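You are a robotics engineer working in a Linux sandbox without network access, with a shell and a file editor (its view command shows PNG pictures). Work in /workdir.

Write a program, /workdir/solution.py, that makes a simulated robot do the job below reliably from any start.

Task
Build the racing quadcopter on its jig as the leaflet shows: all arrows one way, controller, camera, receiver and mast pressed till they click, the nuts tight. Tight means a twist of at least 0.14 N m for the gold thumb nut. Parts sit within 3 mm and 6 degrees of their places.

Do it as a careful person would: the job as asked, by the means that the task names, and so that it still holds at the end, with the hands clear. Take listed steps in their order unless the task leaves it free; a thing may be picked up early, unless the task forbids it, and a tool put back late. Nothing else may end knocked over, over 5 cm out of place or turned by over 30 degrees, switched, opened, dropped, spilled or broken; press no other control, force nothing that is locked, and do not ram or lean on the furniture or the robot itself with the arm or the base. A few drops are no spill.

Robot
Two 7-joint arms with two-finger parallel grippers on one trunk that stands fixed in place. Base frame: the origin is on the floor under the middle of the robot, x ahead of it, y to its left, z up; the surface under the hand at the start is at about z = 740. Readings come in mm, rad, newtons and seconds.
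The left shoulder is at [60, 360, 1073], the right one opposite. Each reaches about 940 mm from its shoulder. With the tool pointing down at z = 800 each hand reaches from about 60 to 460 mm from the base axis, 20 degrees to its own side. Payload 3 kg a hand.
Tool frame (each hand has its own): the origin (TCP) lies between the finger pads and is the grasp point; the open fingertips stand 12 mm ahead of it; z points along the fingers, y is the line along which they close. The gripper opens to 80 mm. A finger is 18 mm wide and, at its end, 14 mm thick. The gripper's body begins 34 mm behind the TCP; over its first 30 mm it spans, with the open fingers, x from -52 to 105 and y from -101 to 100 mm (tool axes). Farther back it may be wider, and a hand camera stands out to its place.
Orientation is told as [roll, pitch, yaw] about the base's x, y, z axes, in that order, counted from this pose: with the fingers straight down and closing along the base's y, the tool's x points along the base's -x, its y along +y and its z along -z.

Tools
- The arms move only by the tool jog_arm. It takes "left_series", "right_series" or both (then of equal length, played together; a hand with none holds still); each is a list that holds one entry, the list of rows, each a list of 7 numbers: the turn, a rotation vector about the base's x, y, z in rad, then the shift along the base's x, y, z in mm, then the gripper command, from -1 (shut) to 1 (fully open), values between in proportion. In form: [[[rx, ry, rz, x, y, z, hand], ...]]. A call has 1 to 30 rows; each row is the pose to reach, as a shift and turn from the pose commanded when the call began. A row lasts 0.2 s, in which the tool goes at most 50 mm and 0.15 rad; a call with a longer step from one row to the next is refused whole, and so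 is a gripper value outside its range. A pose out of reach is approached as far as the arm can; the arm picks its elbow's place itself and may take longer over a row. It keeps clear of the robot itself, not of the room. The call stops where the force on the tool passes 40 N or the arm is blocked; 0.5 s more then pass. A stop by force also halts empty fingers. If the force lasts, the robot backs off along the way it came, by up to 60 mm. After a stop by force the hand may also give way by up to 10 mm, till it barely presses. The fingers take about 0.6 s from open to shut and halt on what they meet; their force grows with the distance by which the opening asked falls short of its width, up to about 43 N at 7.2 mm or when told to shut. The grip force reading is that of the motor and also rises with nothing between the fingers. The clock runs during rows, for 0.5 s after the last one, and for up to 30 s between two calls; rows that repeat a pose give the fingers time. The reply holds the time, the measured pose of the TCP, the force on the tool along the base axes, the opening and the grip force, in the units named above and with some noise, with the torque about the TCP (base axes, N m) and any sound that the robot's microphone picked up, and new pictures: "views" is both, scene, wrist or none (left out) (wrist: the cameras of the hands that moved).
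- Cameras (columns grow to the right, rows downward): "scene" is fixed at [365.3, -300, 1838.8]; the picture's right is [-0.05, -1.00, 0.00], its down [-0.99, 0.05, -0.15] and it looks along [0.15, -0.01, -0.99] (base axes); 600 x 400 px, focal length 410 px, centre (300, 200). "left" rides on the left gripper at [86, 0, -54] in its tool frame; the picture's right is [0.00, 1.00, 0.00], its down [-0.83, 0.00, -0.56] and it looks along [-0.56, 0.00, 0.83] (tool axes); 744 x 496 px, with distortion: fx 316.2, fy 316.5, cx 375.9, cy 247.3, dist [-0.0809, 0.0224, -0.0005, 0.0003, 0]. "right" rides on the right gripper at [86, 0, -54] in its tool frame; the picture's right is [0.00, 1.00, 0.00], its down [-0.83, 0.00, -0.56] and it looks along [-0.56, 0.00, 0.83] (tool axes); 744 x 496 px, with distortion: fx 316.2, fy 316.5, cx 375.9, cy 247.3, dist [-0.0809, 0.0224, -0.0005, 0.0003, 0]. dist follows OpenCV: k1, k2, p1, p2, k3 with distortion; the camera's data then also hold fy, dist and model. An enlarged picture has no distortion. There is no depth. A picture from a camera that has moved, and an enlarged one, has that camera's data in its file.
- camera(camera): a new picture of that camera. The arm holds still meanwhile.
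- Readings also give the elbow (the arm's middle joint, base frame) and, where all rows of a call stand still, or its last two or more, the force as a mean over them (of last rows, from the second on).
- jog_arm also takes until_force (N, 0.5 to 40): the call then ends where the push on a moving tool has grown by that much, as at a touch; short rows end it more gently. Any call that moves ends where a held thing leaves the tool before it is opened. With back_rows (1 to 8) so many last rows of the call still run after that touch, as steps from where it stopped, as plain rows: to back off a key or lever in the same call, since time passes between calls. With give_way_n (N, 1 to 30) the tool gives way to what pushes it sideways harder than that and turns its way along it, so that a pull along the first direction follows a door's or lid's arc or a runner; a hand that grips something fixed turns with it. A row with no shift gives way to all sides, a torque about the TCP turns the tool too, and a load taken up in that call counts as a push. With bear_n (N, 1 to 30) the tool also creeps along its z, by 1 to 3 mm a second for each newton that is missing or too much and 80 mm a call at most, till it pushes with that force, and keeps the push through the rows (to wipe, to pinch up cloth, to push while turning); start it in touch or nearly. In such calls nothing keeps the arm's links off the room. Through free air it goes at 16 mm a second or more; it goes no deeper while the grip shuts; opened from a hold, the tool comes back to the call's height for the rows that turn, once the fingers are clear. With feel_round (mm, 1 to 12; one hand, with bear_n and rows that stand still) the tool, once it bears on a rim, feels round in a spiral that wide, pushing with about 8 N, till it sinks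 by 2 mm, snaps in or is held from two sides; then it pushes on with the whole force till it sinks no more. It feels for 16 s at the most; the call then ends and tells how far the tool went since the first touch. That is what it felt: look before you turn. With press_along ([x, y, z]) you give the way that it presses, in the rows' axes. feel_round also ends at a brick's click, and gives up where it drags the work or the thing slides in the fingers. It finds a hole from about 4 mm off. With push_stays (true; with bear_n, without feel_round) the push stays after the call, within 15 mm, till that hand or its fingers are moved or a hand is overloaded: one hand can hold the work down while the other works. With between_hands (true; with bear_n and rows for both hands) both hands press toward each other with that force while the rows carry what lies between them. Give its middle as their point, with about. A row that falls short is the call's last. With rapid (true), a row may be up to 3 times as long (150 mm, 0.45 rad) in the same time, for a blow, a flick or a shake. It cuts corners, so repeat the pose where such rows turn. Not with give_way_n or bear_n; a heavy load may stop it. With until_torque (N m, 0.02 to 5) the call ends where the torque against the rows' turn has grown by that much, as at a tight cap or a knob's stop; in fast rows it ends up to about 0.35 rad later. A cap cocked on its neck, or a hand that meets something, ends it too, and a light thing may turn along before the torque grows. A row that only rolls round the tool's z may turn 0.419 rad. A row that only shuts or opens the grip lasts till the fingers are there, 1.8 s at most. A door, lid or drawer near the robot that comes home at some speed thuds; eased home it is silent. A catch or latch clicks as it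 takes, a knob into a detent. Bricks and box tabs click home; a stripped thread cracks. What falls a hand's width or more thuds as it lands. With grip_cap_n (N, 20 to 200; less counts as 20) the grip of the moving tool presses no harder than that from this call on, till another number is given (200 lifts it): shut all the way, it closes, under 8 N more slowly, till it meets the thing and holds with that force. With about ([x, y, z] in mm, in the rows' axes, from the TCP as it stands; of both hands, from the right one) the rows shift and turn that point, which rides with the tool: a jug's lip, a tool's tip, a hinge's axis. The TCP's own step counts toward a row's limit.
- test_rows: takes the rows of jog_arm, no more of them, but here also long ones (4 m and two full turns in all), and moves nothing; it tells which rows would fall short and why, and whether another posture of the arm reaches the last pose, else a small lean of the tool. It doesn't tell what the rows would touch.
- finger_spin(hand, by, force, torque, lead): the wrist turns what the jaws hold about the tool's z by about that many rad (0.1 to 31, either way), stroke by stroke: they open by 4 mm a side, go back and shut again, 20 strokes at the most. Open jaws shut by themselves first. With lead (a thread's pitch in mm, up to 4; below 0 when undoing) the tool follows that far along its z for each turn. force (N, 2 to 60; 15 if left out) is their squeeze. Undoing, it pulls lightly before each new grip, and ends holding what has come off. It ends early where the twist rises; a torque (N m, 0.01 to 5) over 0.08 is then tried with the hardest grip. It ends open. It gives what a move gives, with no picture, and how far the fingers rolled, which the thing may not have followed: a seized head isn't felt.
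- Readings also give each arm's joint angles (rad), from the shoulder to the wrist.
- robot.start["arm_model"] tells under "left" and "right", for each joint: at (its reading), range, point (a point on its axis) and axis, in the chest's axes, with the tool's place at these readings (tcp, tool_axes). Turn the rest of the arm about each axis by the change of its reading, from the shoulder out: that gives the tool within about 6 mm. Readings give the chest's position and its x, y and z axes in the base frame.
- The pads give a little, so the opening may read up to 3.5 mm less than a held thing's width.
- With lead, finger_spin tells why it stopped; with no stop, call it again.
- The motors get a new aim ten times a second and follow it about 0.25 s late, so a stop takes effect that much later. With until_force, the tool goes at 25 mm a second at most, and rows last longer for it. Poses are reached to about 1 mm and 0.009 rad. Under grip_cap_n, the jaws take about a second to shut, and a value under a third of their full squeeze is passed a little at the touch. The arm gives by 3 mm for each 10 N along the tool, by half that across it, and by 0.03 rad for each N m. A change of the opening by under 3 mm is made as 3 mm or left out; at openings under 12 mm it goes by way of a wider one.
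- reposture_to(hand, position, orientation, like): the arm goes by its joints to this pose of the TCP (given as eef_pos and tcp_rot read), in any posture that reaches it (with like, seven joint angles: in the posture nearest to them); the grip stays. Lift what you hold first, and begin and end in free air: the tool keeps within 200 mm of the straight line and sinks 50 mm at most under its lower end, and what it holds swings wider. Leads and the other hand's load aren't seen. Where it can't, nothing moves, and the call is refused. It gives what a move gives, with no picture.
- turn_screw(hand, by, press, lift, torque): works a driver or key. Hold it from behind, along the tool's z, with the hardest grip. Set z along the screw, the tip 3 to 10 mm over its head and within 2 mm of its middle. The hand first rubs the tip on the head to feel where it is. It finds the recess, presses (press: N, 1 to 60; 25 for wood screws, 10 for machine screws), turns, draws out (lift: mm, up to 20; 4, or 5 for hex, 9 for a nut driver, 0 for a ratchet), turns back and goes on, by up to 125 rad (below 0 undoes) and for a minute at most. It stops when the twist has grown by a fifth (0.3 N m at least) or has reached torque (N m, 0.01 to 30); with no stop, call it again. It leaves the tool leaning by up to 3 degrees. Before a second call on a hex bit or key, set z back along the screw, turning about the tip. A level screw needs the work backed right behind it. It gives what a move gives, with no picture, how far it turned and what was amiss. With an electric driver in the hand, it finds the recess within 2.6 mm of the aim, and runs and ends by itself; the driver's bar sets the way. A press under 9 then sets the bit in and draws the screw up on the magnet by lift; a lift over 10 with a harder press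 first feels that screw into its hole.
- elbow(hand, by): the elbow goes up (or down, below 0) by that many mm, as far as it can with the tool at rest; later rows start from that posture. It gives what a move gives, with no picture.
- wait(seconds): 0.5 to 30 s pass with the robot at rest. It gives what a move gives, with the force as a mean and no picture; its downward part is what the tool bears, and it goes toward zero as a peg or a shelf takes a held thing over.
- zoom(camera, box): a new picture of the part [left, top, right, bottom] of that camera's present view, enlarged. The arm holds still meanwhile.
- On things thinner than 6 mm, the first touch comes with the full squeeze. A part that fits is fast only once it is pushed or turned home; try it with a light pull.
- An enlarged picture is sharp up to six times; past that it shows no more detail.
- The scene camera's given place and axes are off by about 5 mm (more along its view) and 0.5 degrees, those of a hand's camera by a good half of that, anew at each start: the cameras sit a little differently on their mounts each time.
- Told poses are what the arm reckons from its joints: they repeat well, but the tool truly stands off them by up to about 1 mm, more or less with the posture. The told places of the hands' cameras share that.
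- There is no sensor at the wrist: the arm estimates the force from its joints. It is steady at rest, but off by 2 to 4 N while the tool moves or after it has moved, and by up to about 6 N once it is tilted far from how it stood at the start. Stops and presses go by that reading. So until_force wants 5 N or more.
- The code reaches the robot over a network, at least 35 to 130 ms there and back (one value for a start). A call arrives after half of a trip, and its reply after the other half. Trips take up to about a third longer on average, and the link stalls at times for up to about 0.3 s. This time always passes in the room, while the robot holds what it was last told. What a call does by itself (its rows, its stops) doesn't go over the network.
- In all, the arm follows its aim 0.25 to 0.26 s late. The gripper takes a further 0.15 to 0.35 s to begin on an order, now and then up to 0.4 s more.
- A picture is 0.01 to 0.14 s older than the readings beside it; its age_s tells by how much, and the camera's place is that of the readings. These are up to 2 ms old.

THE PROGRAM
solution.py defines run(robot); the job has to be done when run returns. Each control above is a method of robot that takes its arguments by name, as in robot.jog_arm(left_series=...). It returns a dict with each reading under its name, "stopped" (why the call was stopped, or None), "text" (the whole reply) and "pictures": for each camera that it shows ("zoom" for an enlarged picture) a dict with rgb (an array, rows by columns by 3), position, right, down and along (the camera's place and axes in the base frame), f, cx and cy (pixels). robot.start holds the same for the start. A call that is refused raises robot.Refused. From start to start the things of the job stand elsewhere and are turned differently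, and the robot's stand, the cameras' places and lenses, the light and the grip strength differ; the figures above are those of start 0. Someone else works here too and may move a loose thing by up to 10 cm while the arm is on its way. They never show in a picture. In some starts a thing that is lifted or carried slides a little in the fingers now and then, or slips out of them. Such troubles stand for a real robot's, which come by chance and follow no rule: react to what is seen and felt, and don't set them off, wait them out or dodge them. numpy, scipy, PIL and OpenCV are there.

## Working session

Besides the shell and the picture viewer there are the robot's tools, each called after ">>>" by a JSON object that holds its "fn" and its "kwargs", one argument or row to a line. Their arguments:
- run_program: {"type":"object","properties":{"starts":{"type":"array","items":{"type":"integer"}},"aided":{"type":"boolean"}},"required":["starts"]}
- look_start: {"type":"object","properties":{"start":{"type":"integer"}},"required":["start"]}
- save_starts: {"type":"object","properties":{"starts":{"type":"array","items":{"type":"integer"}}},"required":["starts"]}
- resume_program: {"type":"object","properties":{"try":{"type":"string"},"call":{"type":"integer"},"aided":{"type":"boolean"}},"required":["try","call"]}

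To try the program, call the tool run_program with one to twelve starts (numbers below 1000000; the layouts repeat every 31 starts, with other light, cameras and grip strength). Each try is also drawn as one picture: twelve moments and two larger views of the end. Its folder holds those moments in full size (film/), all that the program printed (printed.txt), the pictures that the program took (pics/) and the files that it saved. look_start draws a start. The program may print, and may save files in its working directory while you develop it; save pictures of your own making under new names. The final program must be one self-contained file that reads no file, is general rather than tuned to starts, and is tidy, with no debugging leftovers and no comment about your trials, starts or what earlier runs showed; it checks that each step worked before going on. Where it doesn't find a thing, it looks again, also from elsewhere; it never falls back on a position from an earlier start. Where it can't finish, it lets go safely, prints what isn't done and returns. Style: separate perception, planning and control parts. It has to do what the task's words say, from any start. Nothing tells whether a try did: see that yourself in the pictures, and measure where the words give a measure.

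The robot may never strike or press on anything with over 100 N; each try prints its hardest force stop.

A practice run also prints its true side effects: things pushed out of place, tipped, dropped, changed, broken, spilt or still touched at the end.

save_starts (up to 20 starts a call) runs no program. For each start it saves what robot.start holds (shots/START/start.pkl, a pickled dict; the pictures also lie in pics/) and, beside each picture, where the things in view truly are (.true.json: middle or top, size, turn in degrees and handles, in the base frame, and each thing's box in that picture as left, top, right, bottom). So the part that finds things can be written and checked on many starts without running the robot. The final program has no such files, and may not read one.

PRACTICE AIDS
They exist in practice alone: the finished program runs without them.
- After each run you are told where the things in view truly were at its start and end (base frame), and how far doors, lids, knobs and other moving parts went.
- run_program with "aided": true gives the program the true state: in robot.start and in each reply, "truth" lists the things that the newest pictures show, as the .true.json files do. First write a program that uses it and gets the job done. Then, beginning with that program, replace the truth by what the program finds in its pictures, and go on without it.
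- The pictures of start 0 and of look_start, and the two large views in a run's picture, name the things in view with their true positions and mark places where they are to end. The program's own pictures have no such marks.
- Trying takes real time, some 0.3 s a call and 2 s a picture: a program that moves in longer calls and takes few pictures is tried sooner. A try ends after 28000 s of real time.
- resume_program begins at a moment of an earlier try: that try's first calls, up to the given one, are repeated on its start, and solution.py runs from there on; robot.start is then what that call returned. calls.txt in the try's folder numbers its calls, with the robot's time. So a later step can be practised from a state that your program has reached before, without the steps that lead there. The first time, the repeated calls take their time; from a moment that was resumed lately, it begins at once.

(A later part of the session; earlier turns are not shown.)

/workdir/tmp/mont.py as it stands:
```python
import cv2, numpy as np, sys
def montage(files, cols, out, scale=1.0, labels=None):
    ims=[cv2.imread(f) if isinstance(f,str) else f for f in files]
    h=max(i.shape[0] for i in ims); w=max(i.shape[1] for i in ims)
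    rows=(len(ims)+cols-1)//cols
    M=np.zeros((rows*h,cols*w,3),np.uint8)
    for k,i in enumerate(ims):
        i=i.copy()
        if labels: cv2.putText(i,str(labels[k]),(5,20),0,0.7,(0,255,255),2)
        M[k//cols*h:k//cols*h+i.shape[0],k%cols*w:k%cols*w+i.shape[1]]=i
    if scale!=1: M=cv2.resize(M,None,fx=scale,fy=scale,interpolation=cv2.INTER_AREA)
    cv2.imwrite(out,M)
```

```bash
cd /workdir && cat src/j_job.py
```

```text
# =====================================================================================
# Control, part 2: the job
# =====================================================================================

TABLE_LEVEL = 740.0  # roughly; the jig's pictures tell it better
PARKS = {"left": shift(360, 520, 1000) @ TOOL_DOWN, "right": shift(380, -380, 990) @ TOOL_DOWN}
STATIONS = {  # for each round of looking: the camera's place from the jig, how steeply it looks down, and its turn
    "right": [[(-220, -230, 80, 0), (30, -240, 65, 0), (10, 0, 65, 0), (-220, 30, 80, 0)],
              [(-280, -120, 88, 0), (-100, -240, 75, -35), (90, -230, 58, -20), (-90, 60, 75, 20)]],
    "left": [[(-220, 390, 80, 0), (-110, 220, 68, 0), (10, 400, 65, 0)],
             [(-270, 280, 88, 0), (-100, 430, 75, -25), (70, 330, 58, 0)]]}
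NUT_TORQUE, CLICK_FORCE = 0.22, 33.0


class Unfinished(Exception):
    """The job cannot go on."""


def turn_between(start, end):
    return abs(wrap(heading_of(end) - heading_of(start)))


class Job:
    def __init__(self, robot):
        self.robot, self.world = robot, World(TABLE_LEVEL)
        log.world = self.world  #dev
        self.left, self.right = self.hands = Hand(robot, "left"), Hand(robot, "right")
        self.planners = {hand: Planner(self.world, hand.arm, other.arm.balls(other.arm.posture(PARKS[other.side])))
                         for hand, other in (self.hands, self.hands[::-1])}
        self.working = None

    # ---- moving about

    def travel(self, hand, pose, onward=()):
        """Takes the hand to a pose in free air, with the other one out of the way. Returns whether it got there."""
        if self.working not in (None, hand):
            self.park(self.working)
        self.working = hand
        self.lift_clear(hand)
        if abs(hand.joints[2]) > 0.3:
            hand.use("elbow", by=200)
        rows = self.planners[hand].route(hand.pose, hand.joints, pose, max(hand.width, hand.opening), hand.load, onward)
        stopped = hand.follow(rows) if rows else "no route"
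        if stopped:  #dev
            log.say("travel", hand.side, stopped, pose[:3, 3].round())  #dev
        return not stopped

    def lift_clear(self, hand, least=0.0):
        above = self.planners[hand].hover(hand.pose, hand.width, hand.load, least)
        if above[2, 3] > hand.pose[2, 3] + 0.5:
            hand.follow(leg(hand.pose, above))

    def park(self, hand):
        if not self.travel(hand, PARKS[hand.side]):
            hand.go(raised(hand.pose, 100))
            if not self.travel(hand, PARKS[hand.side]):
                raise Unfinished(f"the {hand.side} arm finds no way back")
        self.working = None

    def look_from(self, hand, place, elevation, yaw=0.0):
        """A picture from about that place of the camera, or None if the hand cannot get there."""
        pose = turn(z=yaw) @ turn(y=elevation + np.arcsin((TOOL_DOWN @ hand.mount)[2, 2])) @ TOOL_DOWN
        back = unit((hand.arm.shoulder - place) * [1, 1, 0])
        for distance in range(0, 200, 20):
            pose[:3, 3] = place + distance * back - pose[:3, :3] @ hand.mount[:3, 3]
            if self.planners[hand].reaches(pose) and self.planners[hand].headroom([pose], FULLY_OPEN, None)[0] < 0:
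                hand.opening = FULLY_OPEN
                if self.travel(hand, pose):
                    hand.hold_still()
                    return hand.look()
        return None

    def tour(self, hand, number):
        """Pictures of the hand's side of the table, each with the tool's pose."""
        shots = []
        for x, y, elevation, yaw in STATIONS[hand.side][number % 2]:
            view = self.look_from(hand, self.world.jig.middle + [x, y, 330], elevation * DEG, yaw * DEG)
            shots += [(hand.pose, view)] if view else []
        return shots

    # ---- finding things

    def find_jig(self):
        views, ahead = [], self.right.arm.shoulder * [1, 1, 0] + [440, 140, self.world.level + 340]
        self.world.jig = Thing("jig", shift(*ahead[:2] + [150, 0], self.world.level), 1.0)
        for y in (0, 170, -130):
            views += filter(None, [self.look_from(self.right, ahead + [0, y, 0], 65 * DEG)])
            entry = find_wooden("jig", views, self.world.level, self.world.jig.middle)
            log("jig", entry.pose[:3, 3], entry.score)  #dev
            if entry.score > 0.55:
                return self.world.jig.put(entry.pose, 1.0)
        raise Unfinished("the jig is not to be seen")

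    def survey(self):
        """Finds the jig, sets the cameras right by it and by the fingers, and then finds everything else."""
        world = self.world
        for hand in self.hands:
            hand.go(PARKS[hand.side])
        self.find_jig()
        world.things.append(world.jig)
        shots, finger_views = [], []
        for number, hand in enumerate((self.left, self.right)):
            own = self.tour(hand, 0)
            finger_view, score = mount_from_fingers(hand.look(apply(hand.pose, FINGERS.corners * 1.1)), hand.pose)
            log("fingers", hand.side, round(score, 2), step_between(hand.mount, finger_view.camera))  #dev
            hand.mount, hand.neutral = finger_view.camera, table_colour([view.rgb for _, view in own])
            finger_views.append(finger_view)
            shots += [(number, tool, view) for tool, view in own]
        views = [view for _, _, view in shots]

        def remount():
            for number, tool, view in shots:
                view.camera, view.neutral, view.mask = tool @ self.hands[number].mount, self.hands[number].neutral, None

        remount()
        pose = find_wooden("jig", views, world.level, world.jig.middle).pose
        mounts, pose, score = calibrate([hand.mount for hand in self.hands], finger_views, shots, pose)
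        log("calibrated", round(score, 2), pose[:3, 3], yaw_of(pose) / DEG, [step_between(h.mount, m) * [1, 1, 1, 1e3, 1e3, 1e3] for h, m in zip(self.hands, mounts)])  #dev
        self.left.mount, self.right.mount = mounts
        world.jig.put(flat(*pose[:3, 3], yaw_of(pose)), 0.3)
        world.level = pose[2, 3]
        remount()
        find_everything(world, views)
        log.dump(world)  #dev
        log("missing", KIT - Counter(thing.kind for thing in world.things), [(t.kind, t.middle.round()) for t in world.things if t.kind not in KIT], world.walls)  #dev

    def search(self, kind, near=None):
        """Looks for lost parts: round the place given, then all over the table, till one more of this kind is known."""
        world, count = self.world, len(self.world.loose(kind))
        if near is not None:
            hand = min(self.hands, key=lambda hand: norm((near - hand.arm.shoulder)[:2]) - 150 * (hand is self.working))
            views = [self.look_from(hand, near + [-90, y, 230], 66 * DEG, -y / 250) for y in (-70, 70)]
            self.take_stock([view for view in views if view], [kind])
        for number in (1, 0):
            if len(world.loose(kind)) > count:
                return
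            self.take_stock([view for hand in self.hands[::-1] for _, view in self.tour(hand, number)], SEARCH_ORDER)

    def take_stock(self, views, kinds):
        """Forgets the parts that are no longer where they were, and looks for them and for these kinds."""
        gone = [thing for thing in self.world.loose() if missed_in(views, thing, self.world)]
        log("stock", kinds[:2], "gone", [thing.kind for thing in gone])  #dev
        self.world.things = self.world.others(*gone)
        kinds = {*kinds, *(thing.kind for thing in gone)}
        find_parts(self.world, views, [kind for kind in SEARCH_ORDER if kind in kinds], fallen=True)

    def lose(self, thing, near):
        log.say("lost", thing.kind, near.round())  #dev
        self.world.things = self.world.others(thing)
        self.search(thing.kind, near)

    def inspect(self, hand, thing):
        """Measures a part, and those beside it, from close by. Returns whether it is still there."""
        view = hand.look(apply(shift(*thing.middle), box(-1, 1, -1, 1, 0, 0) * 38).tolist()
                         + apply(thing.pose, thing.shape.corners * 1.15).tolist())
        pose, score = close_fit(self.world, thing, thing.pose, view)
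        log("inspect", thing.kind, round(score, 2), step_between(thing.pose, pose) * [1, 1, 1, 57, 57, 57])  #dev
        if score < SURE:
            return False
        thing.put(pose, 0.4)
        for other in self.world.loose():
            if other.doubt > 1 and norm(other.middle - thing.middle) < 60 + other.shape.radius:
                if view.sees(apply(other.pose, other.shape.points)).mean() > 0.7:
                    pose, score = close_fit(self.world, other, other.pose, view)
                    if score > SURE + 0.1:
                        other.put(pose, 0.8)
        return True

    # ---- choosing how to handle a part

    def seat_poses(self, seat, load, width, start):
        """The (tool pose, opening to let go) pairs with which the right hand can seat the load, best first."""
        options = seat_options(self.world, seat, load, width)
        options.sort(key=lambda option: option[0] + 0.1 * turn_between(start, option[1]) + 0.15 * abs(heading_of(option[1])))
        return ((pose, opening) for _, pose, opening in options if self.planners[self.right].reaches(pose))

    def direct_grasps(self, thing, seat, options):
        for grasp in options:
            if grasp.firm and self.planners[self.right].reaches(grasp.pose):
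                load = Load(thing, inverse(grasp.pose) @ thing.pose)
                if next(self.seat_poses(seat, load, grasp.pinch.width, grasp.pose), None):
                    yield grasp

    def set_downs(self, hand, load, width, start):
        """Tool poses at which to let go of the load so that it is nearer to being seated, each with the part's rest."""
        world, thing = self.world, load.thing
        opening, things = min(width + 9, FULLY_OPEN), world.others(thing)
        seat = next(seat for seat in SEATS[len(world.seated()):] if seat.kind == thing.kind)
        spots = free_spots(world, thing, [hand.arm.shoulder, self.right.arm.shoulder])
        for (turns, _, pose, rest), spot in itertools.product(releases(world.level, load, opening)[:2], spots):
            ahead = heading_of(start) - heading_of(pose @ inverse(load.hold))
            frames = np.array([flat(*spot, 0, ahead + k * np.pi / 6) for k in sorted(range(-6, 6), key=abs)])
            tools = frames @ pose @ inverse(load.hold)
            outline_points = placed(frames @ raised(rest, world.level), part_points(thing.kind))
            free = (world.heights(outline_points[..., :2], ROOMY, things).max(1) < world.level + 1)
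            free &= (world.clutter_at(outline_points) > world.level + 1).mean(1) < 0.1
            free &= (finger_rise(world, tools, opening, things, WIDE) < 0.6) & (palm_rise(world, tools, things) < 0.6)
            for frame, tool in zip(frames[free], tools[free]):
                if self.planners[hand].reaches(tool):
                    then = Thing(thing.kind, frame @ raised(rest, world.level), 1.0)
                    if turns or self.could_seat(then, seat, things):
                        yield tool, then.pose

    def could_seat(self, thing, seat, things):
        return any(grasp.firm and self.planners[self.right].reaches(grasp.pose) and self.planners[self.right].reaches(
            self.world.jig.pose @ seat.pose @ inverse(thing.pose) @ grasp.pose if thing.kind not in ROUND else grasp.pose)
            for grasp in grasps(self.world, thing, things))

    def plan(self, thing, seat, hands):
        """How to take a part: (hand, grasp, whether it can go straight to the seat), or None."""
        options = grasps(self.world, thing, self.world.others(thing))

        def effort(hand, grasp):
            return grasp.cost + 0.25 * turn_between(hand.pose, grasp.pose) + 0.1 * abs(heading_of(grasp.pose))

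        def open_way(hand, grasp):
            planner = self.planners[hand]
            viewpoint, above = planner.viewpoint(grasp), planner.hover(grasp.pose, grasp.opening, None)
            return all(pose is not None and planner.reaches(pose) for pose in (viewpoint, above))

        if seat and self.right in hands:
            for grasp in self.direct_grasps(thing, seat, sorted(options, key=lambda grasp: effort(self.right, grasp))):
                if open_way(self.right, grasp):
                    return self.right, grasp, True
        ranked = []
        for hand, grasp in itertools.product(hands, options):
            if self.planners[hand].reaches(grasp.pose):
                load = Load(thing, inverse(grasp.pose) @ thing.pose)
                for turns, cost, _, _ in releases(self.world.level, load, grasp.opening)[:1]:
                    ranked.append((10 * turns + cost + effort(hand, grasp) + 0.3 * (hand is self.left), hand, grasp, load))
        for _, hand, grasp, load in sorted(ranked, key=lambda entry: entry[0])[:12]:
            if open_way(hand, grasp) and next(self.set_downs(hand, load, grasp.pinch.width, grasp.pose), None):
                return hand, grasp, False
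        return None

    def in_the_way(self, thing):
        """A loose part that lies on this one or keeps the hand from it, or None."""
        near = sorted((other for other in self.world.loose() if other is not thing),
                      key=lambda other: thing.shape.gaps(apply(inverse(thing.pose) @ other.pose, other.shape.points)).min())
        tall = [other for other in near if other.high[2] > self.world.level + 40 and norm(other.middle - thing.middle) < 190]
        for count in (1, 2, 3):
            for group in itertools.combinations(dict.fromkeys(near[:4] + tall), count):
                if any(self.planners[hand].reaches(grasp.pose) for hand in self.hands
                       for grasp in grasps(self.world, thing, self.world.others(thing, *group))):
                    return group[0]
        return None

    # ---- handling a part

    def take(self, thing, seat):
        """Picks a part up. Returns (hand, whether it can go straight to the seat), or None."""
        hand, grasp, _ = self.plan(thing, seat, self.hands) or (None, None, None)
        if hand is None:
            return None
        planner = self.planners[hand]
        hand.opening = FULLY_OPEN
        if not self.travel(hand, planner.viewpoint(grasp)):
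            return False
        hand.hold_still()
        if not self.inspect(hand, thing):
            self.lose(thing, thing.middle)
            return False
        _, grasp, direct = self.plan(thing, seat, [hand]) or (None, None, None)
        if grasp is None:
            return False
        log("take", thing.kind, hand.side, "direct" if direct else "relay", grasp.pinch.point, round(grasp.cost, 2), grasp.pose[:3, 3], round(tilt_of(grasp.pose @ TOOL_DOWN) / DEG), round(heading_of(grasp.pose) / DEG))  #dev
        above = planner.hover(grasp.pose, FULLY_OPEN, None)
        if not self.travel(hand, above, leg(above, grasp.pose)):
            return False
        hand.grip(grasp.opening)
        if hand.creep(raised(grasp.pose, 3), 5, until_force=9) or hand.creep(grasp.pose, 2, until_force=9):
            if hand.pose[2, 3] > grasp.pose[2, 3] + 1.5:
                log.say("bumped", thing.kind, (hand.pose - grasp.pose)[:3, 3])  #dev
                hand.go(above)
                self.take_stock([hand.look()], [])
                return False
        load = centred(Load(thing, inverse(hand.pose) @ thing.pose), grasp)
        hand.grip(0.0)
        log("gripped", hand.width, grasp.pinch.width)  #dev
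        if not -4.5 < hand.width - grasp.pinch.width < 2.5 or hand.width < 1:
            log.say("missed", thing.kind, hand.width)  #dev
            hand.grip(grasp.opening)
            hand.go(above)
            return False
        hand.load, hand.held_width = load, hand.width
        hand.creep(raised(hand.pose, 12), 4)
        self.lift_clear(hand, 20)
        return (hand, direct) if self.check_load(hand) else False

    def check_load(self, hand, view=None):
        """Measures how the part lies in the fingers. If it is gone, looks for it and returns False."""
        thing = hand.load.thing
        if hand.width > hand.held_width - 4.5 and hand.width > 1:
            view = view or hand.look(apply(hand.pose @ hand.load.hold, thing.shape.corners * 1.3))
            load, score = held_fit(view, hand.pose, hand.load)
            hand.load = load if score > 0.35 else hand.load
            return True
        hand.load = None
        self.lose(thing, hand.pose[:3, 3] * [1, 1, 0] + self.world.level * UP)
        return False

    def let_go(self, hand, opening, pose, doubt):
        thing, hand.load = hand.load.thing, None
        hand.grip(opening)
        thing.put(pose, doubt)
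        hand.creep(raised(hand.pose, 10), 4)
        self.lift_clear(hand)

    def set_down(self, hand):
        """Puts the load on a free spot of the table."""
        planner, width = self.planners[hand], hand.width + 1.5
        for tool, pose in itertools.islice(self.set_downs(hand, hand.load, width, hand.pose), 12):
            above = planner.hover(tool, width, hand.load)
            log("set down", hand.load.thing.kind, pose[:3, 3], round(tilt_of(tool @ TOOL_DOWN) / DEG))  #dev
            if self.travel(hand, above, leg(above, tool)):
                hold = hand.load.hold
                if self.check_load(hand):
                    lowest = [apply(tool @ each, hand.load.thing.shape.corners)[:, 2].min() for each in (hold, hand.load.hold)]
                    hand.creep(raised(tool, lowest[0] - lowest[1] + 3), 4, until_force=7) or hand.creep(
                        raised(tool, lowest[0] - lowest[1] - 0.4), 1.2, until_force=6)
                    self.let_go(hand, min(width + 9, FULLY_OPEN), pose, 2.0)
                return
            if hand.width < hand.held_width - 4.5 and not self.check_load(hand):
                return
        raise Unfinished(f"there is no place to set the {hand.load.thing.kind} down")

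    def seat_load(self, hand, seat):
        """Brings the load over its pins, lowers it onto them and makes it fast. Returns whether it is home."""
        world, planner, thing, width = self.world, self.planners[hand], hand.load.thing, hand.width + 1.5
        for tool, opening in itertools.islice(self.seat_poses(seat, hand.load, width, hand.pose), 6):
            above = planner.hover(raised(tool, seat.entry), width, hand.load)
            if self.travel(hand, above, leg(above, tool)):
                break
            if hand.width < hand.held_width - 4.5 and not self.check_load(hand):
                return False
        else:
            self.set_down(hand)
            return False
        for attempt in range(4):
            hand.creep(raised(tool, seat.entry + 6), 5, until_force=9)
            hand.hold_still()
            corners = thing.shape.corners * 1.15
            view = hand.look(np.vstack([apply(hand.pose @ hand.load.hold, corners),
                                        apply(world.jig.pose @ seat.pose, np.vstack([corners, box(-35, 35, -35, 35, 0, 0)]))]))
            if not self.check_load(hand, view):
                return False
            home = build_fit(world, view.behind([(thing.shape, hand.pose @ hand.load.hold)])).pose @ seat.pose
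            if seat.kind in ROUND:
                home = home @ turn(z=wrap(heading_of(hand.pose) - heading_of(home @ inverse(hand.load.hold))))
            tool = home @ inverse(hand.load.hold)
            for height in (4.0, 2.2, 0.8):
                hand.creep(raised(tool, seat.entry + height), 3)
            log("  aligned", step_between(raised(tool, seat.entry), hand.pose) * [1, 1, 1, 57, 57, 57])  #dev
            hand.creep(raised(tool, seat.entry - 4), 1.0, until_force=6)
            log("  probed", step_between(raised(tool, seat.entry), hand.pose) * [1, 1, 1, 57, 57, 57], hand.force, hand.stopped)  #dev
            if hand.pose[2, 3] < tool[2, 3] + seat.entry - 2.2:
                break
            log.say("no entry", seat.kind)  #dev
        else:
            self.lift_clear(hand, 10)
            self.set_down(hand)
            return False
        if not hand.stopped:
            hand.creep(raised(tool, -2.5), 3, until_force=9)
        log("  down", step_between(tool, hand.pose) * [1, 1, 1, 57, 57, 57], hand.force, hand.stopped)  #dev
        if seat.fastening == "click":
            hand.creep(raised(tool, -14), 1.5, until_force=CLICK_FORCE - 6)
            log("  pressed", step_between(tool, hand.pose) * [1, 1, 1, 57, 57, 57], hand.force, hand.stopped)  #dev
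        if seat.fastening == "thread":
            for _ in range(3):
                hand.use("finger_spin", by=25, force=15, torque=NUT_TORQUE, lead=0.8)
                log("  spun", step_between(tool, hand.pose)[:3], hand.text.replace("\n", " | ")[:300])  #dev
                if hand.stopped:
                    break
        self.let_go(hand, opening, world.jig.pose @ seat.pose, 0.0)
        thing.seat = seat
        return True

    # ---- the order of work

    def fetch(self, thing, seat, depth=0):
        """One step toward seating a part or, with no seat, toward having it upright on a free spot."""
        cover = next((other for other in self.world.loose() if other is not thing and other.lies_on(thing)), None)
        taken = None if cover and depth < 2 else self.take(thing, seat)
        if taken is None:
            other = cover or self.in_the_way(thing)
            log.say("blocked", thing.kind, thing.middle.round(), other and other.kind)  #dev
            if other and depth < 3:
                self.fetch(other, None, depth + 1)
            else:
                self.lose(thing, thing.middle)
        elif taken:
            hand, direct = taken
            return self.seat_load(hand, seat) if direct else self.set_down(hand)
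        return False

    def clear_jig(self):
        for _ in range(12):
            on_jig = [thing for thing in self.world.loose() if thing.lies_on(self.world.jig) and thing.kind != SEATS[0].kind]
            if not on_jig:
                return
            self.fetch(on_jig[0], None)
        raise Unfinished("the jig cannot be cleared")

    def fill(self, seat):
        home, tried = (self.world.jig.pose @ seat.pose)[:3, 3], Counter()
        for _ in range(12):
            if not self.world.loose(seat.kind):
                self.search(seat.kind)
            if not self.world.loose(seat.kind):
                raise Unfinished(f"no {seat.kind} is to be seen")
            thing = min(self.world.loose(seat.kind), key=lambda thing: norm(thing.middle - home) + 60 * tried[thing])
            tried[thing] += 1
            if self.fetch(thing, seat):
                log("SEATED", seat.kind)  #dev
                return
        raise Unfinished(f"the {seat.kind} does not go onto its place")

    def withdraw(self):
        for hand in self.hands:
            hand.opening = FULLY_OPEN
            if self.working is hand:
                self.park(hand)


def run(robot):
    job = Job(robot)
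    try:
        job.survey()
        job.clear_jig()
        for seat in SEATS[:LIMIT]:
            job.fill(seat)
    except Unfinished as trouble:
        left = ", ".join(seat.kind for seat in SEATS[len(job.world.seated()):])
        print(f"Stopped: {trouble}. Not fitted: {left}.")
    job.withdraw()
```

```bash
cd /workdir && cat src/i_sense.py devlog.py tmp/mock.py tmp/load.py
```

```text
# =====================================================================================
# Perception, part 3: keeping the world up to date from pictures
# =====================================================================================

SURE = 0.53  # the score from which a thing counts as seen
FINGERS = Shape([(None, solid) for solid in finger_solids(FULLY_OPEN)])
SEARCH_ORDER = ("bottom plate", "top plate", "deck plate", "orange arm", "white arm", "mast", "power board",
                "controller", "receiver", "camera", "standoff", "nut")


def mount_from_fingers(view, tool):
    """Where the camera truly sits on the tool, from a picture of the open fingers."""
    view = view.within(tool)
    view.hiders, view.mask = [], None
    steps = grid((7, 0.5), (7, 0.5), (9, 1.5), 0, 0, 0)
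    steps[:, :3] = steps[:, :3] @ view.camera[:3, :3].T
    rough = best_step(FINGERS, np.eye(4), [view], steps, 0.3)[0]
    fit = refine(FINGERS, rough, [view], [2, 2, 2, 0.001, 0.001, 0.001], (1, 0.6, 0.4))
    view.camera = inverse(fit.pose) @ view.camera
    return view, fit.score


def calibrate(mounts, finger_views, shots, jig):
    """Refines the cameras' mounts and the jig's pose together. A shot is (number of its mount, tool pose, view)."""
    def mount(k, numbers):
        return mounts[k] @ motion(numbers[6 * k + 6:6 * k + 12])

    sights = [(FINGERS, view, lambda numbers, k=k: inverse(mount(k, numbers))) for k, view in enumerate(finger_views)]
    sights += [(SHAPES["jig"], view, lambda numbers, k=k, tool=tool: inverse(tool @ mount(k, numbers)) @ moved(jig, numbers))
               for k, tool, view in shots]
    spreads = np.r_[3, 3, 1, 0.001, 0.001, 0.02, np.tile([1, 1, 1, 0.006, 0.006, 0.006], len(mounts))]
    numbers, score, _ = align(sights, spreads, (4, 2.5, 1.5, 1, 0.6, 0.4), 400)
    return [mount(k, numbers) for k in range(len(mounts))], moved(jig, numbers), score


def in_work_area(world, place):
    inside = all(place @ out < distance for out, distance in world.walls)
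    return inside and -450 < place[0] - world.jig.middle[0] < 420 and abs(place[1] - world.jig.middle[1]) < 560


def hidden_by(views, things):
    return [view.behind([thing.body for thing in things]) for view in views]


def find_furniture(world, views):
    """Adds the leaflets and the walls behind the table's edges."""
    world.things += [Thing("leaflet", entry.pose, 5 + 30 * (entry.score < 0.55)) for entry in find_leaflets(views, world.jig.pose)]
    views = hidden_by(views, world.things[1:])
    for heading in (-np.pi / 2, 0):
        out, distance, score = find_table_edge(views, world.jig.pose, heading)
        if score > 0.3:
            world.walls.append((out, distance - 4))


def find_holders(world, views):
    """Adds the rack and the peg strip, which stand beside the jig."""
    views = hidden_by(views, [thing for thing in world.things if thing is not world.jig])
    for kind in ("rack", "peg strip"):
        fixtures = [thing for thing in world.things if thing.kind in ("jig", "rack")]
        entry = find_wooden(kind, views, world.level, world.jig.middle - [0, 110, 0], fixtures)
        log("found", kind, entry.pose[:2, 3].round(), round(yaw_of(entry.pose) / DEG), round(entry.score, 2))  #dev
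        if entry.score > 0.25:
            world.things.append(Thing(kind, entry.pose, 2.0))


def find_parts(world, views, kinds, fallen=False):
    """Adds those parts of these kinds that are not yet known."""
    views = hidden_by(views, [thing for thing in world.things if thing.kind == "leaflet" or "plate" in thing.kind])
    for kind in kinds:
        missing = KIT[kind] - sum(thing.kind == kind for thing in world.things)
        lying = slice(0, None if fallen else {"camera": 3, "standoff": 2}.get(kind, 1))
        for entry in find(kind, missing, views, world.level, world.things, lying,
                          lambda place: in_work_area(world, place)) if missing else []:
            log("found", kind, apply(entry.pose, SHAPES[kind].middle).round(), round(entry.score, 2), round(tilt_of(entry.pose) / DEG))  #dev
            if entry.score > SURE:
                world.things.append(Thing(kind, entry.pose, 2.0))
                views = hidden_by(views, world.things[-1:]) if "plate" in kind else views


def find_everything(world, views):
    find_furniture(world, views)
    find_parts(world, views, SEARCH_ORDER[:3])
    find_holders(world, views)
    find_parts(world, views, SEARCH_ORDER[3:])
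    find_clutter(world, views)


def find_clutter(world, views):
    pitch, first = 5.0, np.array([30, -180])
    places = (np.stack(np.mgrid[:200, :340], -1) + first) * pitch
    views = hidden_by(views, [thing for thing in world.things if thing.kind == "leaflet"])
    heights = clutter_heights(views, world.things, places.reshape(-1, 2), world.level).reshape(places.shape[:2])
    heights = cv2.morphologyEx(np.nan_to_num(heights, nan=5).astype(np.float32), cv2.MORPH_OPEN, np.ones((2, 2), np.uint8))
    world.clutter = first - 1, np.pad(cv2.dilate(heights, np.ones((3, 3), np.uint8)), 1), pitch


def laid_flat(kind, pose, level, eye):
    """The nearest pose in which the thing rests on that level, moved along the line of sight."""
    shape, rest = SHAPES[kind], rests(kind)[rest_of(kind, pose)]
    up = rest[2, :3]
    if kind in ROUND and abs(up[2]) < 0.9:
        up = np.r_[unit(pose[2, :2]) * norm(up[:2]), up[2]]
    axis, middle = np.cross(pose[:3, :3] @ up, UP), apply(pose, shape.middle)
    pose = shift(*middle) @ turn(*unit(axis) * np.arcsin(min(norm(axis), 1))) @ shift(*-middle) @ pose
    ray = middle - eye
    return shift(*ray * (level - apply(pose, shape.corners)[:, 2].min()) / ray[2]) @ pose


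def close_fit(world, thing, pose, view):
    """A loose part's pose near this one in a close picture, flat on what lies under it if that fits, and its score."""
    kind, shape = thing.kind, thing.shape
    spins = 0 if kind in ROUND and pose[2, 2] > 0.9 else (0.11, max(0.02, 1.2 / shape.radius))
    rough = best_step(shape, pose, [view], grid((6, 1.2), (6, 1.2), 0, 0, 0, spins), 0.7)[0]
    fits = [refine(shape, start, [view], [3, 3, 2.5, 0.1, 0.1, 0.1], reaches, 300)
            for start, reaches in ((rough, (1.5, 1, 0.6, 0.4, 0.3)), (pose, (5, 3, 2, 1.2, 0.7, 0.4, 0.3)))]
    best = max(fits, key=lambda fit: fit.score)
    under = world.heights(apply(best.pose, part_points(kind))[:, :2], 0, [
        other for other in world.others(thing) if other.low[2] < apply(best.pose, shape.corners)[:, 2].min() + 1
        and other.kind != "leaflet" and (other.kind not in KIT or thing.lies_on(other))])
    flats = [refine(shape, laid_flat(kind, best.pose, level, view.eye), [view], [2, 2, 0.15, 0.001, 0.001, 0.1],
                    (1.5, 0.8, 0.4, 0.3), 300) for level in {world.level, *np.percentile(under, (30, 80), method="nearest")}]
    flat_fit = max(flats, key=lambda fit: fit.score)
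    log("  close", kind, round(best.score, 2), round(flat_fit.score, 2), round(tilt_of(best.pose) / DEG, 1))  #dev
    best = flat_fit if flat_fit.score > 0.88 * best.score else best
    pattern = patterns(kind)[rest_of(kind, best.pose)]
    pose = right_way_round(pattern, best.pose, [view], [1, 1, 0.3, 0.01, 0.01, 0.05], (1, 0.6, 0.3))
    return pose, judge(pattern, pose, [view])


def centred(load, grasp):
    """The load as the closing fingers leave it: square between their pads."""
    hold, pinch = load.hold, grasp.pinch
    point = apply(hold, pinch.point)
    if pinch.axis:
        line = hold[:3, :3] @ unit(np.array(pinch.axis, float))
        spin = np.cross(line * np.sign(line[1]), ACROSS) * ([0, 0, 1] if "plate" in load.thing.kind else 1)
    else:
        spin = np.cross(hold[:3, 2], hold[:3, 2] * [1, 0, 1])
    return Load(load.thing, shift(*point * [1, 0, 1]) @ turn(*spin) @ shift(*-point) @ hold)


def held_fit(view, tool, load):
    """The load with its pose in the fingers as the picture shows it, and a score. It may have slid."""
    shape, view = load.thing.shape, view.within(tool)
    thin = 0.03 if "plate" in load.thing.kind else 0.006
    best = refine(shape, load.hold, [view], [1.0, 0.3, 0.25, thin, 0.012, 0.008], (1.5, 0.8, 0.4, 0.25, 0.2))
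    rough = best_step(shape, load.hold, [view], grid((12, 1), 0, (8, 1), 0, (0.36, max(0.03, 1 / shape.radius)), 0), 0.5)[0]
    slid = refine(shape, rough, [view], [2, 0.5, 2, 0.03, 0.06, 0.02], (1.5, 1, 0.6, 0.4, 0.25, 0.2))
    log("  held", load.thing.kind, round(best.score, 2), step_between(load.hold, best.pose) * [1, 1, 1, 57, 57, 57], round(slid.score, 2), step_between(load.hold, slid.pose) * [1, 1, 1, 57, 57, 57])  #dev
    best = slid if slid.score > best.score + 0.07 else best
    return Load(load.thing, best.pose), best.score


@functools.lru_cache(maxsize=2)
def build_shape(count):
    """The jig with the first so many parts on it, as one shape."""
    members = [(SHAPES["jig"], np.eye(4))] + [(SHAPES[seat.kind], seat.pose) for seat in SEATS[:count]]
    return Shape([(None, apply(pose, solid.corners)) for shape, pose in members for solid in shape.solids],
                 [(None, apply(pose, mark)) for shape, pose in members for _, mark in shape.marks])


def build_fit(world, view):
    """The jig's pose as this picture shows the jig and what is built on it."""
    shape = build_shape(len(world.seated()))
    fit = refine(shape, world.jig.pose, [view], [1, 1, 0.25, 0.001, 0.001, 0.005], (1.5, 0.8, 0.4, 0.25), 2500)
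    log("  build", round(fit.score, 2), step_between(world.jig.pose, fit.pose) * [1, 1, 1, 57, 57, 57])  #dev
    return fit


def missed_in(views, thing, world):
    """Whether the pictures show the place of a part well, and show that it is not there."""
    tall = [other for other in world.others(thing, world.jig) if other.high[2] > thing.high[2] and other.shape.radius > 50]
    views = best_views(thing.shape, thing.pose, hidden_by(views, tall), 3)
    points = apply(thing.pose, thing.shape.points)
    if not views or max(view.sees(points).mean() for view in views) < 0.8:
        return False
    poses = stepped(thing.shape, thing.pose, grid((3, 1.5), (3, 1.5), 0, 0, 0, 0))
    return patterns(thing.kind)[rest_of(thing.kind, thing.pose)].scores(poses, views).max() < 0.55
import pickle, time, numpy as np
class Log:
    def __init__(s): s.f=open('log.txt','w'); s.c=open('calls_log.txt','w'); s.t=0; s.n=0; s.calls=0; s.truth=None; s.t0=time.time(); s.keep=False; s.seen={}
    def __call__(s,*a):
        line=f'{s.t:6.1f} '+' '.join(map(str,a)); print(line,file=s.f,flush=True); print(line,file=s.c,flush=True)
    def say(s,*a): s(*a); print(f'{s.t:.0f}',*a)
    def call(s,hand,rows,options):
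        print(f'   jog {hand.side} n={len(rows)} last={np.round(rows[-1],2)} {options}',file=s.c)
    def reply(s,hand,reply):
        s.t=reply['t']; s.truth=reply.get('truth')
        extra=[l for l in reply['text'].split('\n') if not l.startswith(('t:','left_','right_','chest')) and 'joints allow' not in l]
        print(f'   -> {s.t:.1f} {hand.side[0]} {hand.pose[:3,3].round(2)} F{hand.force} w{hand.width} q{hand.joints[[2,6]]}',reply['stopped'] or '',[e for e in extra if e and e!=reply['stopped']] or '',{k:v for k,v in reply.items() if 'allow' not in k and 'left_mean' not in k and k not in('stopped','text','t','pictures','truth','arm_model') and not k.startswith(('chest',)) and k.split('_',1)[-1] not in('eef_pos','tcp_rot','force','wrist_torque','width','finger_force','joint angles','elbow')} or '',file=s.c,flush=True)
    def view(s,hand,view,picture):
        s.n+=1; w=s.world
        pickle.dump(dict(pic={k:v for k,v in picture.items() if k!='rgb'},rgb=__import__('cv2').imencode('.png',view.rgb)[1],camera=view.camera,tool=hand.pose,width=hand.width,side=hand.side,neutral=hand.neutral,t=s.t,
            things=[(t.kind,t.pose,t.doubt,bool(t.seat)) for t in w.things],level=w.level,walls=w.walls,load=hand.load and (hand.load.thing.kind,hand.load.hold)),open(f'v{s.n:03d}.pkl','wb'))
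        print(f'   view {s.n}',file=s.c); print(f'   view {s.n}',file=s.f)
    def dump(s,w):
        pickle.dump(dict(things=[(t.kind,t.pose,t.doubt) for t in w.things],level=w.level,walls=w.walls,clutter=w.clutter,truth=s.truth),open('world.pkl','wb'))
"""kinematic stand-in for the robot: python3 tmp/mock.py [-v] layouts"""
exec(open('/workdir/tmp/load.py').read())
V='-v' in sys.argv
class L:
    t=0; notes=[]
    def __call__(s,*a):
        if a[0]=='take': s.notes.append(f"{a[1]}:{a[2][0]}{'' if a[3]=='direct' else '>'}"+(f"/{a[7]}" if a[7]>8 else '')) if a[3]!='direct' or a[7]>8 else 0
        if V and a[0] in('take','set down'): print(*a)
    def say(s,*a): print('   !',*a)
    def __getattr__(s,k): return lambda *a:None
log=L(); LIMIT=99
def jog(h,steps,**o):
    p0=h.pose
    for st in steps:
        q=h.arm.track(h.joints,moved(p0,np.array(st)),30)
        if q is None or h.arm.slack(q)<-0.3: print('   ! IK fail',h.side,moved(p0,np.array(st))[:3,3]); break
        h.joints=q; h.pose=moved(p0,np.array(st))
    log.t+=.2*len(steps)+.6; h.width=h.opening if h.opening else h.expect; h.stopped=None
def use(h,tool,**a):
    if tool=='elbow':
        q=h.arm.posture(h.pose)
        if q is not None: q[6]+=2*np.pi*round((h.joints[6]-q[6])/2/np.pi); h.joints=q
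    h.stopped='x'; h.text=''
Hand.jog=jog; Hand.use=use; Hand.look=lambda h,a=None:None
_c=centred
def centred(load,grasp):
    for h in J.hands: h.expect=grasp.pinch.width-1.5
    return _c(load,grasp)
def inspect(s,h,t):
    t.put(t.pose,.4)
    for o in s.world.loose():
        if o.doubt>1 and norm(o.middle-t.middle)<45: o.put(o.pose,.8)
    return True
Job.inspect=inspect; Job.check_load=lambda s,h,v=None:True
def search(s,kind,near=None): raise Unfinished('search '+kind)
Job.search=search
class FV:
    def behind(s,b): return s
Hand.look=lambda h,a=None:FV(); build_fit=lambda w,v:Fit(w.jig.pose,1,0)
def setup(n):
    global J
    class R: start=pickle.load(open(f'shots/{n}/start.pkl','rb'))
    J=Job(R); d=pickle.load(open(f'worlds/{n}.pkl','rb')); w=J.world
    w.things=[Thing(*t) for t in d['things']]; w.jig=w.things[0]; w.level,w.walls,w.clutter=d['level'],d['walls'],d['clutter']
    for h in J.hands: h.go(PARKS[h.side])
    return J
if __name__=='__main__':
  for n in [int(a) for a in sys.argv[1:] if a!='-v']:
    setup(n); t0=time.time(); log.t=0; log.notes=[]; print('==',n)
    try:
        J.clear_jig()
        for seat in SEATS: J.fill(seat)
        J.withdraw()
    except Unfinished as e: print('   FAILED',e,len(J.world.seated()))
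    print('  ',' '.join(log.notes),f'sim {log.t:.0f} cpu {time.time()-t0:.0f}')
import sys,pickle,glob,json,time,os
sys.path[:0]=['/workdir/tmp','/workdir']
log=lambda *a:None
for f_ in sorted(glob.glob('/workdir/src/[a-y]_*.py')): exec(compile(open(f_).read(),f_,'exec'))
from mont import montage
np.set_printoptions(suppress=True,precision=2,linewidth=170)
def campose(p):
    T=np.eye(4); R=np.array([p['right'],p['down'],p['along']]).T; u,_,v=np.linalg.svd(R); T[:3,:3]=u@v; T[:3,3]=p['position']; return T
def draw(view,items,most=1500,gamma=.7,scale=1):
    im=(255*(view.rgb[:,:,::-1]/255.)**gamma).astype('u1').copy()
    if scale!=1: im=cv2.resize(im,None,fx=scale,fy=scale,interpolation=cv2.INTER_CUBIC)
    for sh,T in items:
        for p in outline(sh,T,view,most)[1]: cv2.circle(im,tuple((((p+.5)*scale-.5)*16).astype(int)),11,(0,255,0),-1,cv2.LINE_AA,4)
    return im
NAMES={'bottom plate':'bottom plate','orange motor arm':'orange arm','white motor arm':'white arm','grey deck plate':'deck plate','blue power board':'power board','purple standoff':'standoff','top plate':'top plate','red flight controller':'controller','yellow nose camera':'camera','green tail receiver':'receiver','white compass mast':'mast','gold thumb nut':'nut'}
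def truepose(t):
    k=NAMES[t['name']]; return k,shift(*t['centre'])@turn(0,0,t['yaw']*DEG)@(turn(np.pi/2,0,0) if k=='camera' and t['tilt']>80 else np.eye(4))@shift(*-SHAPES[k].middle)
```

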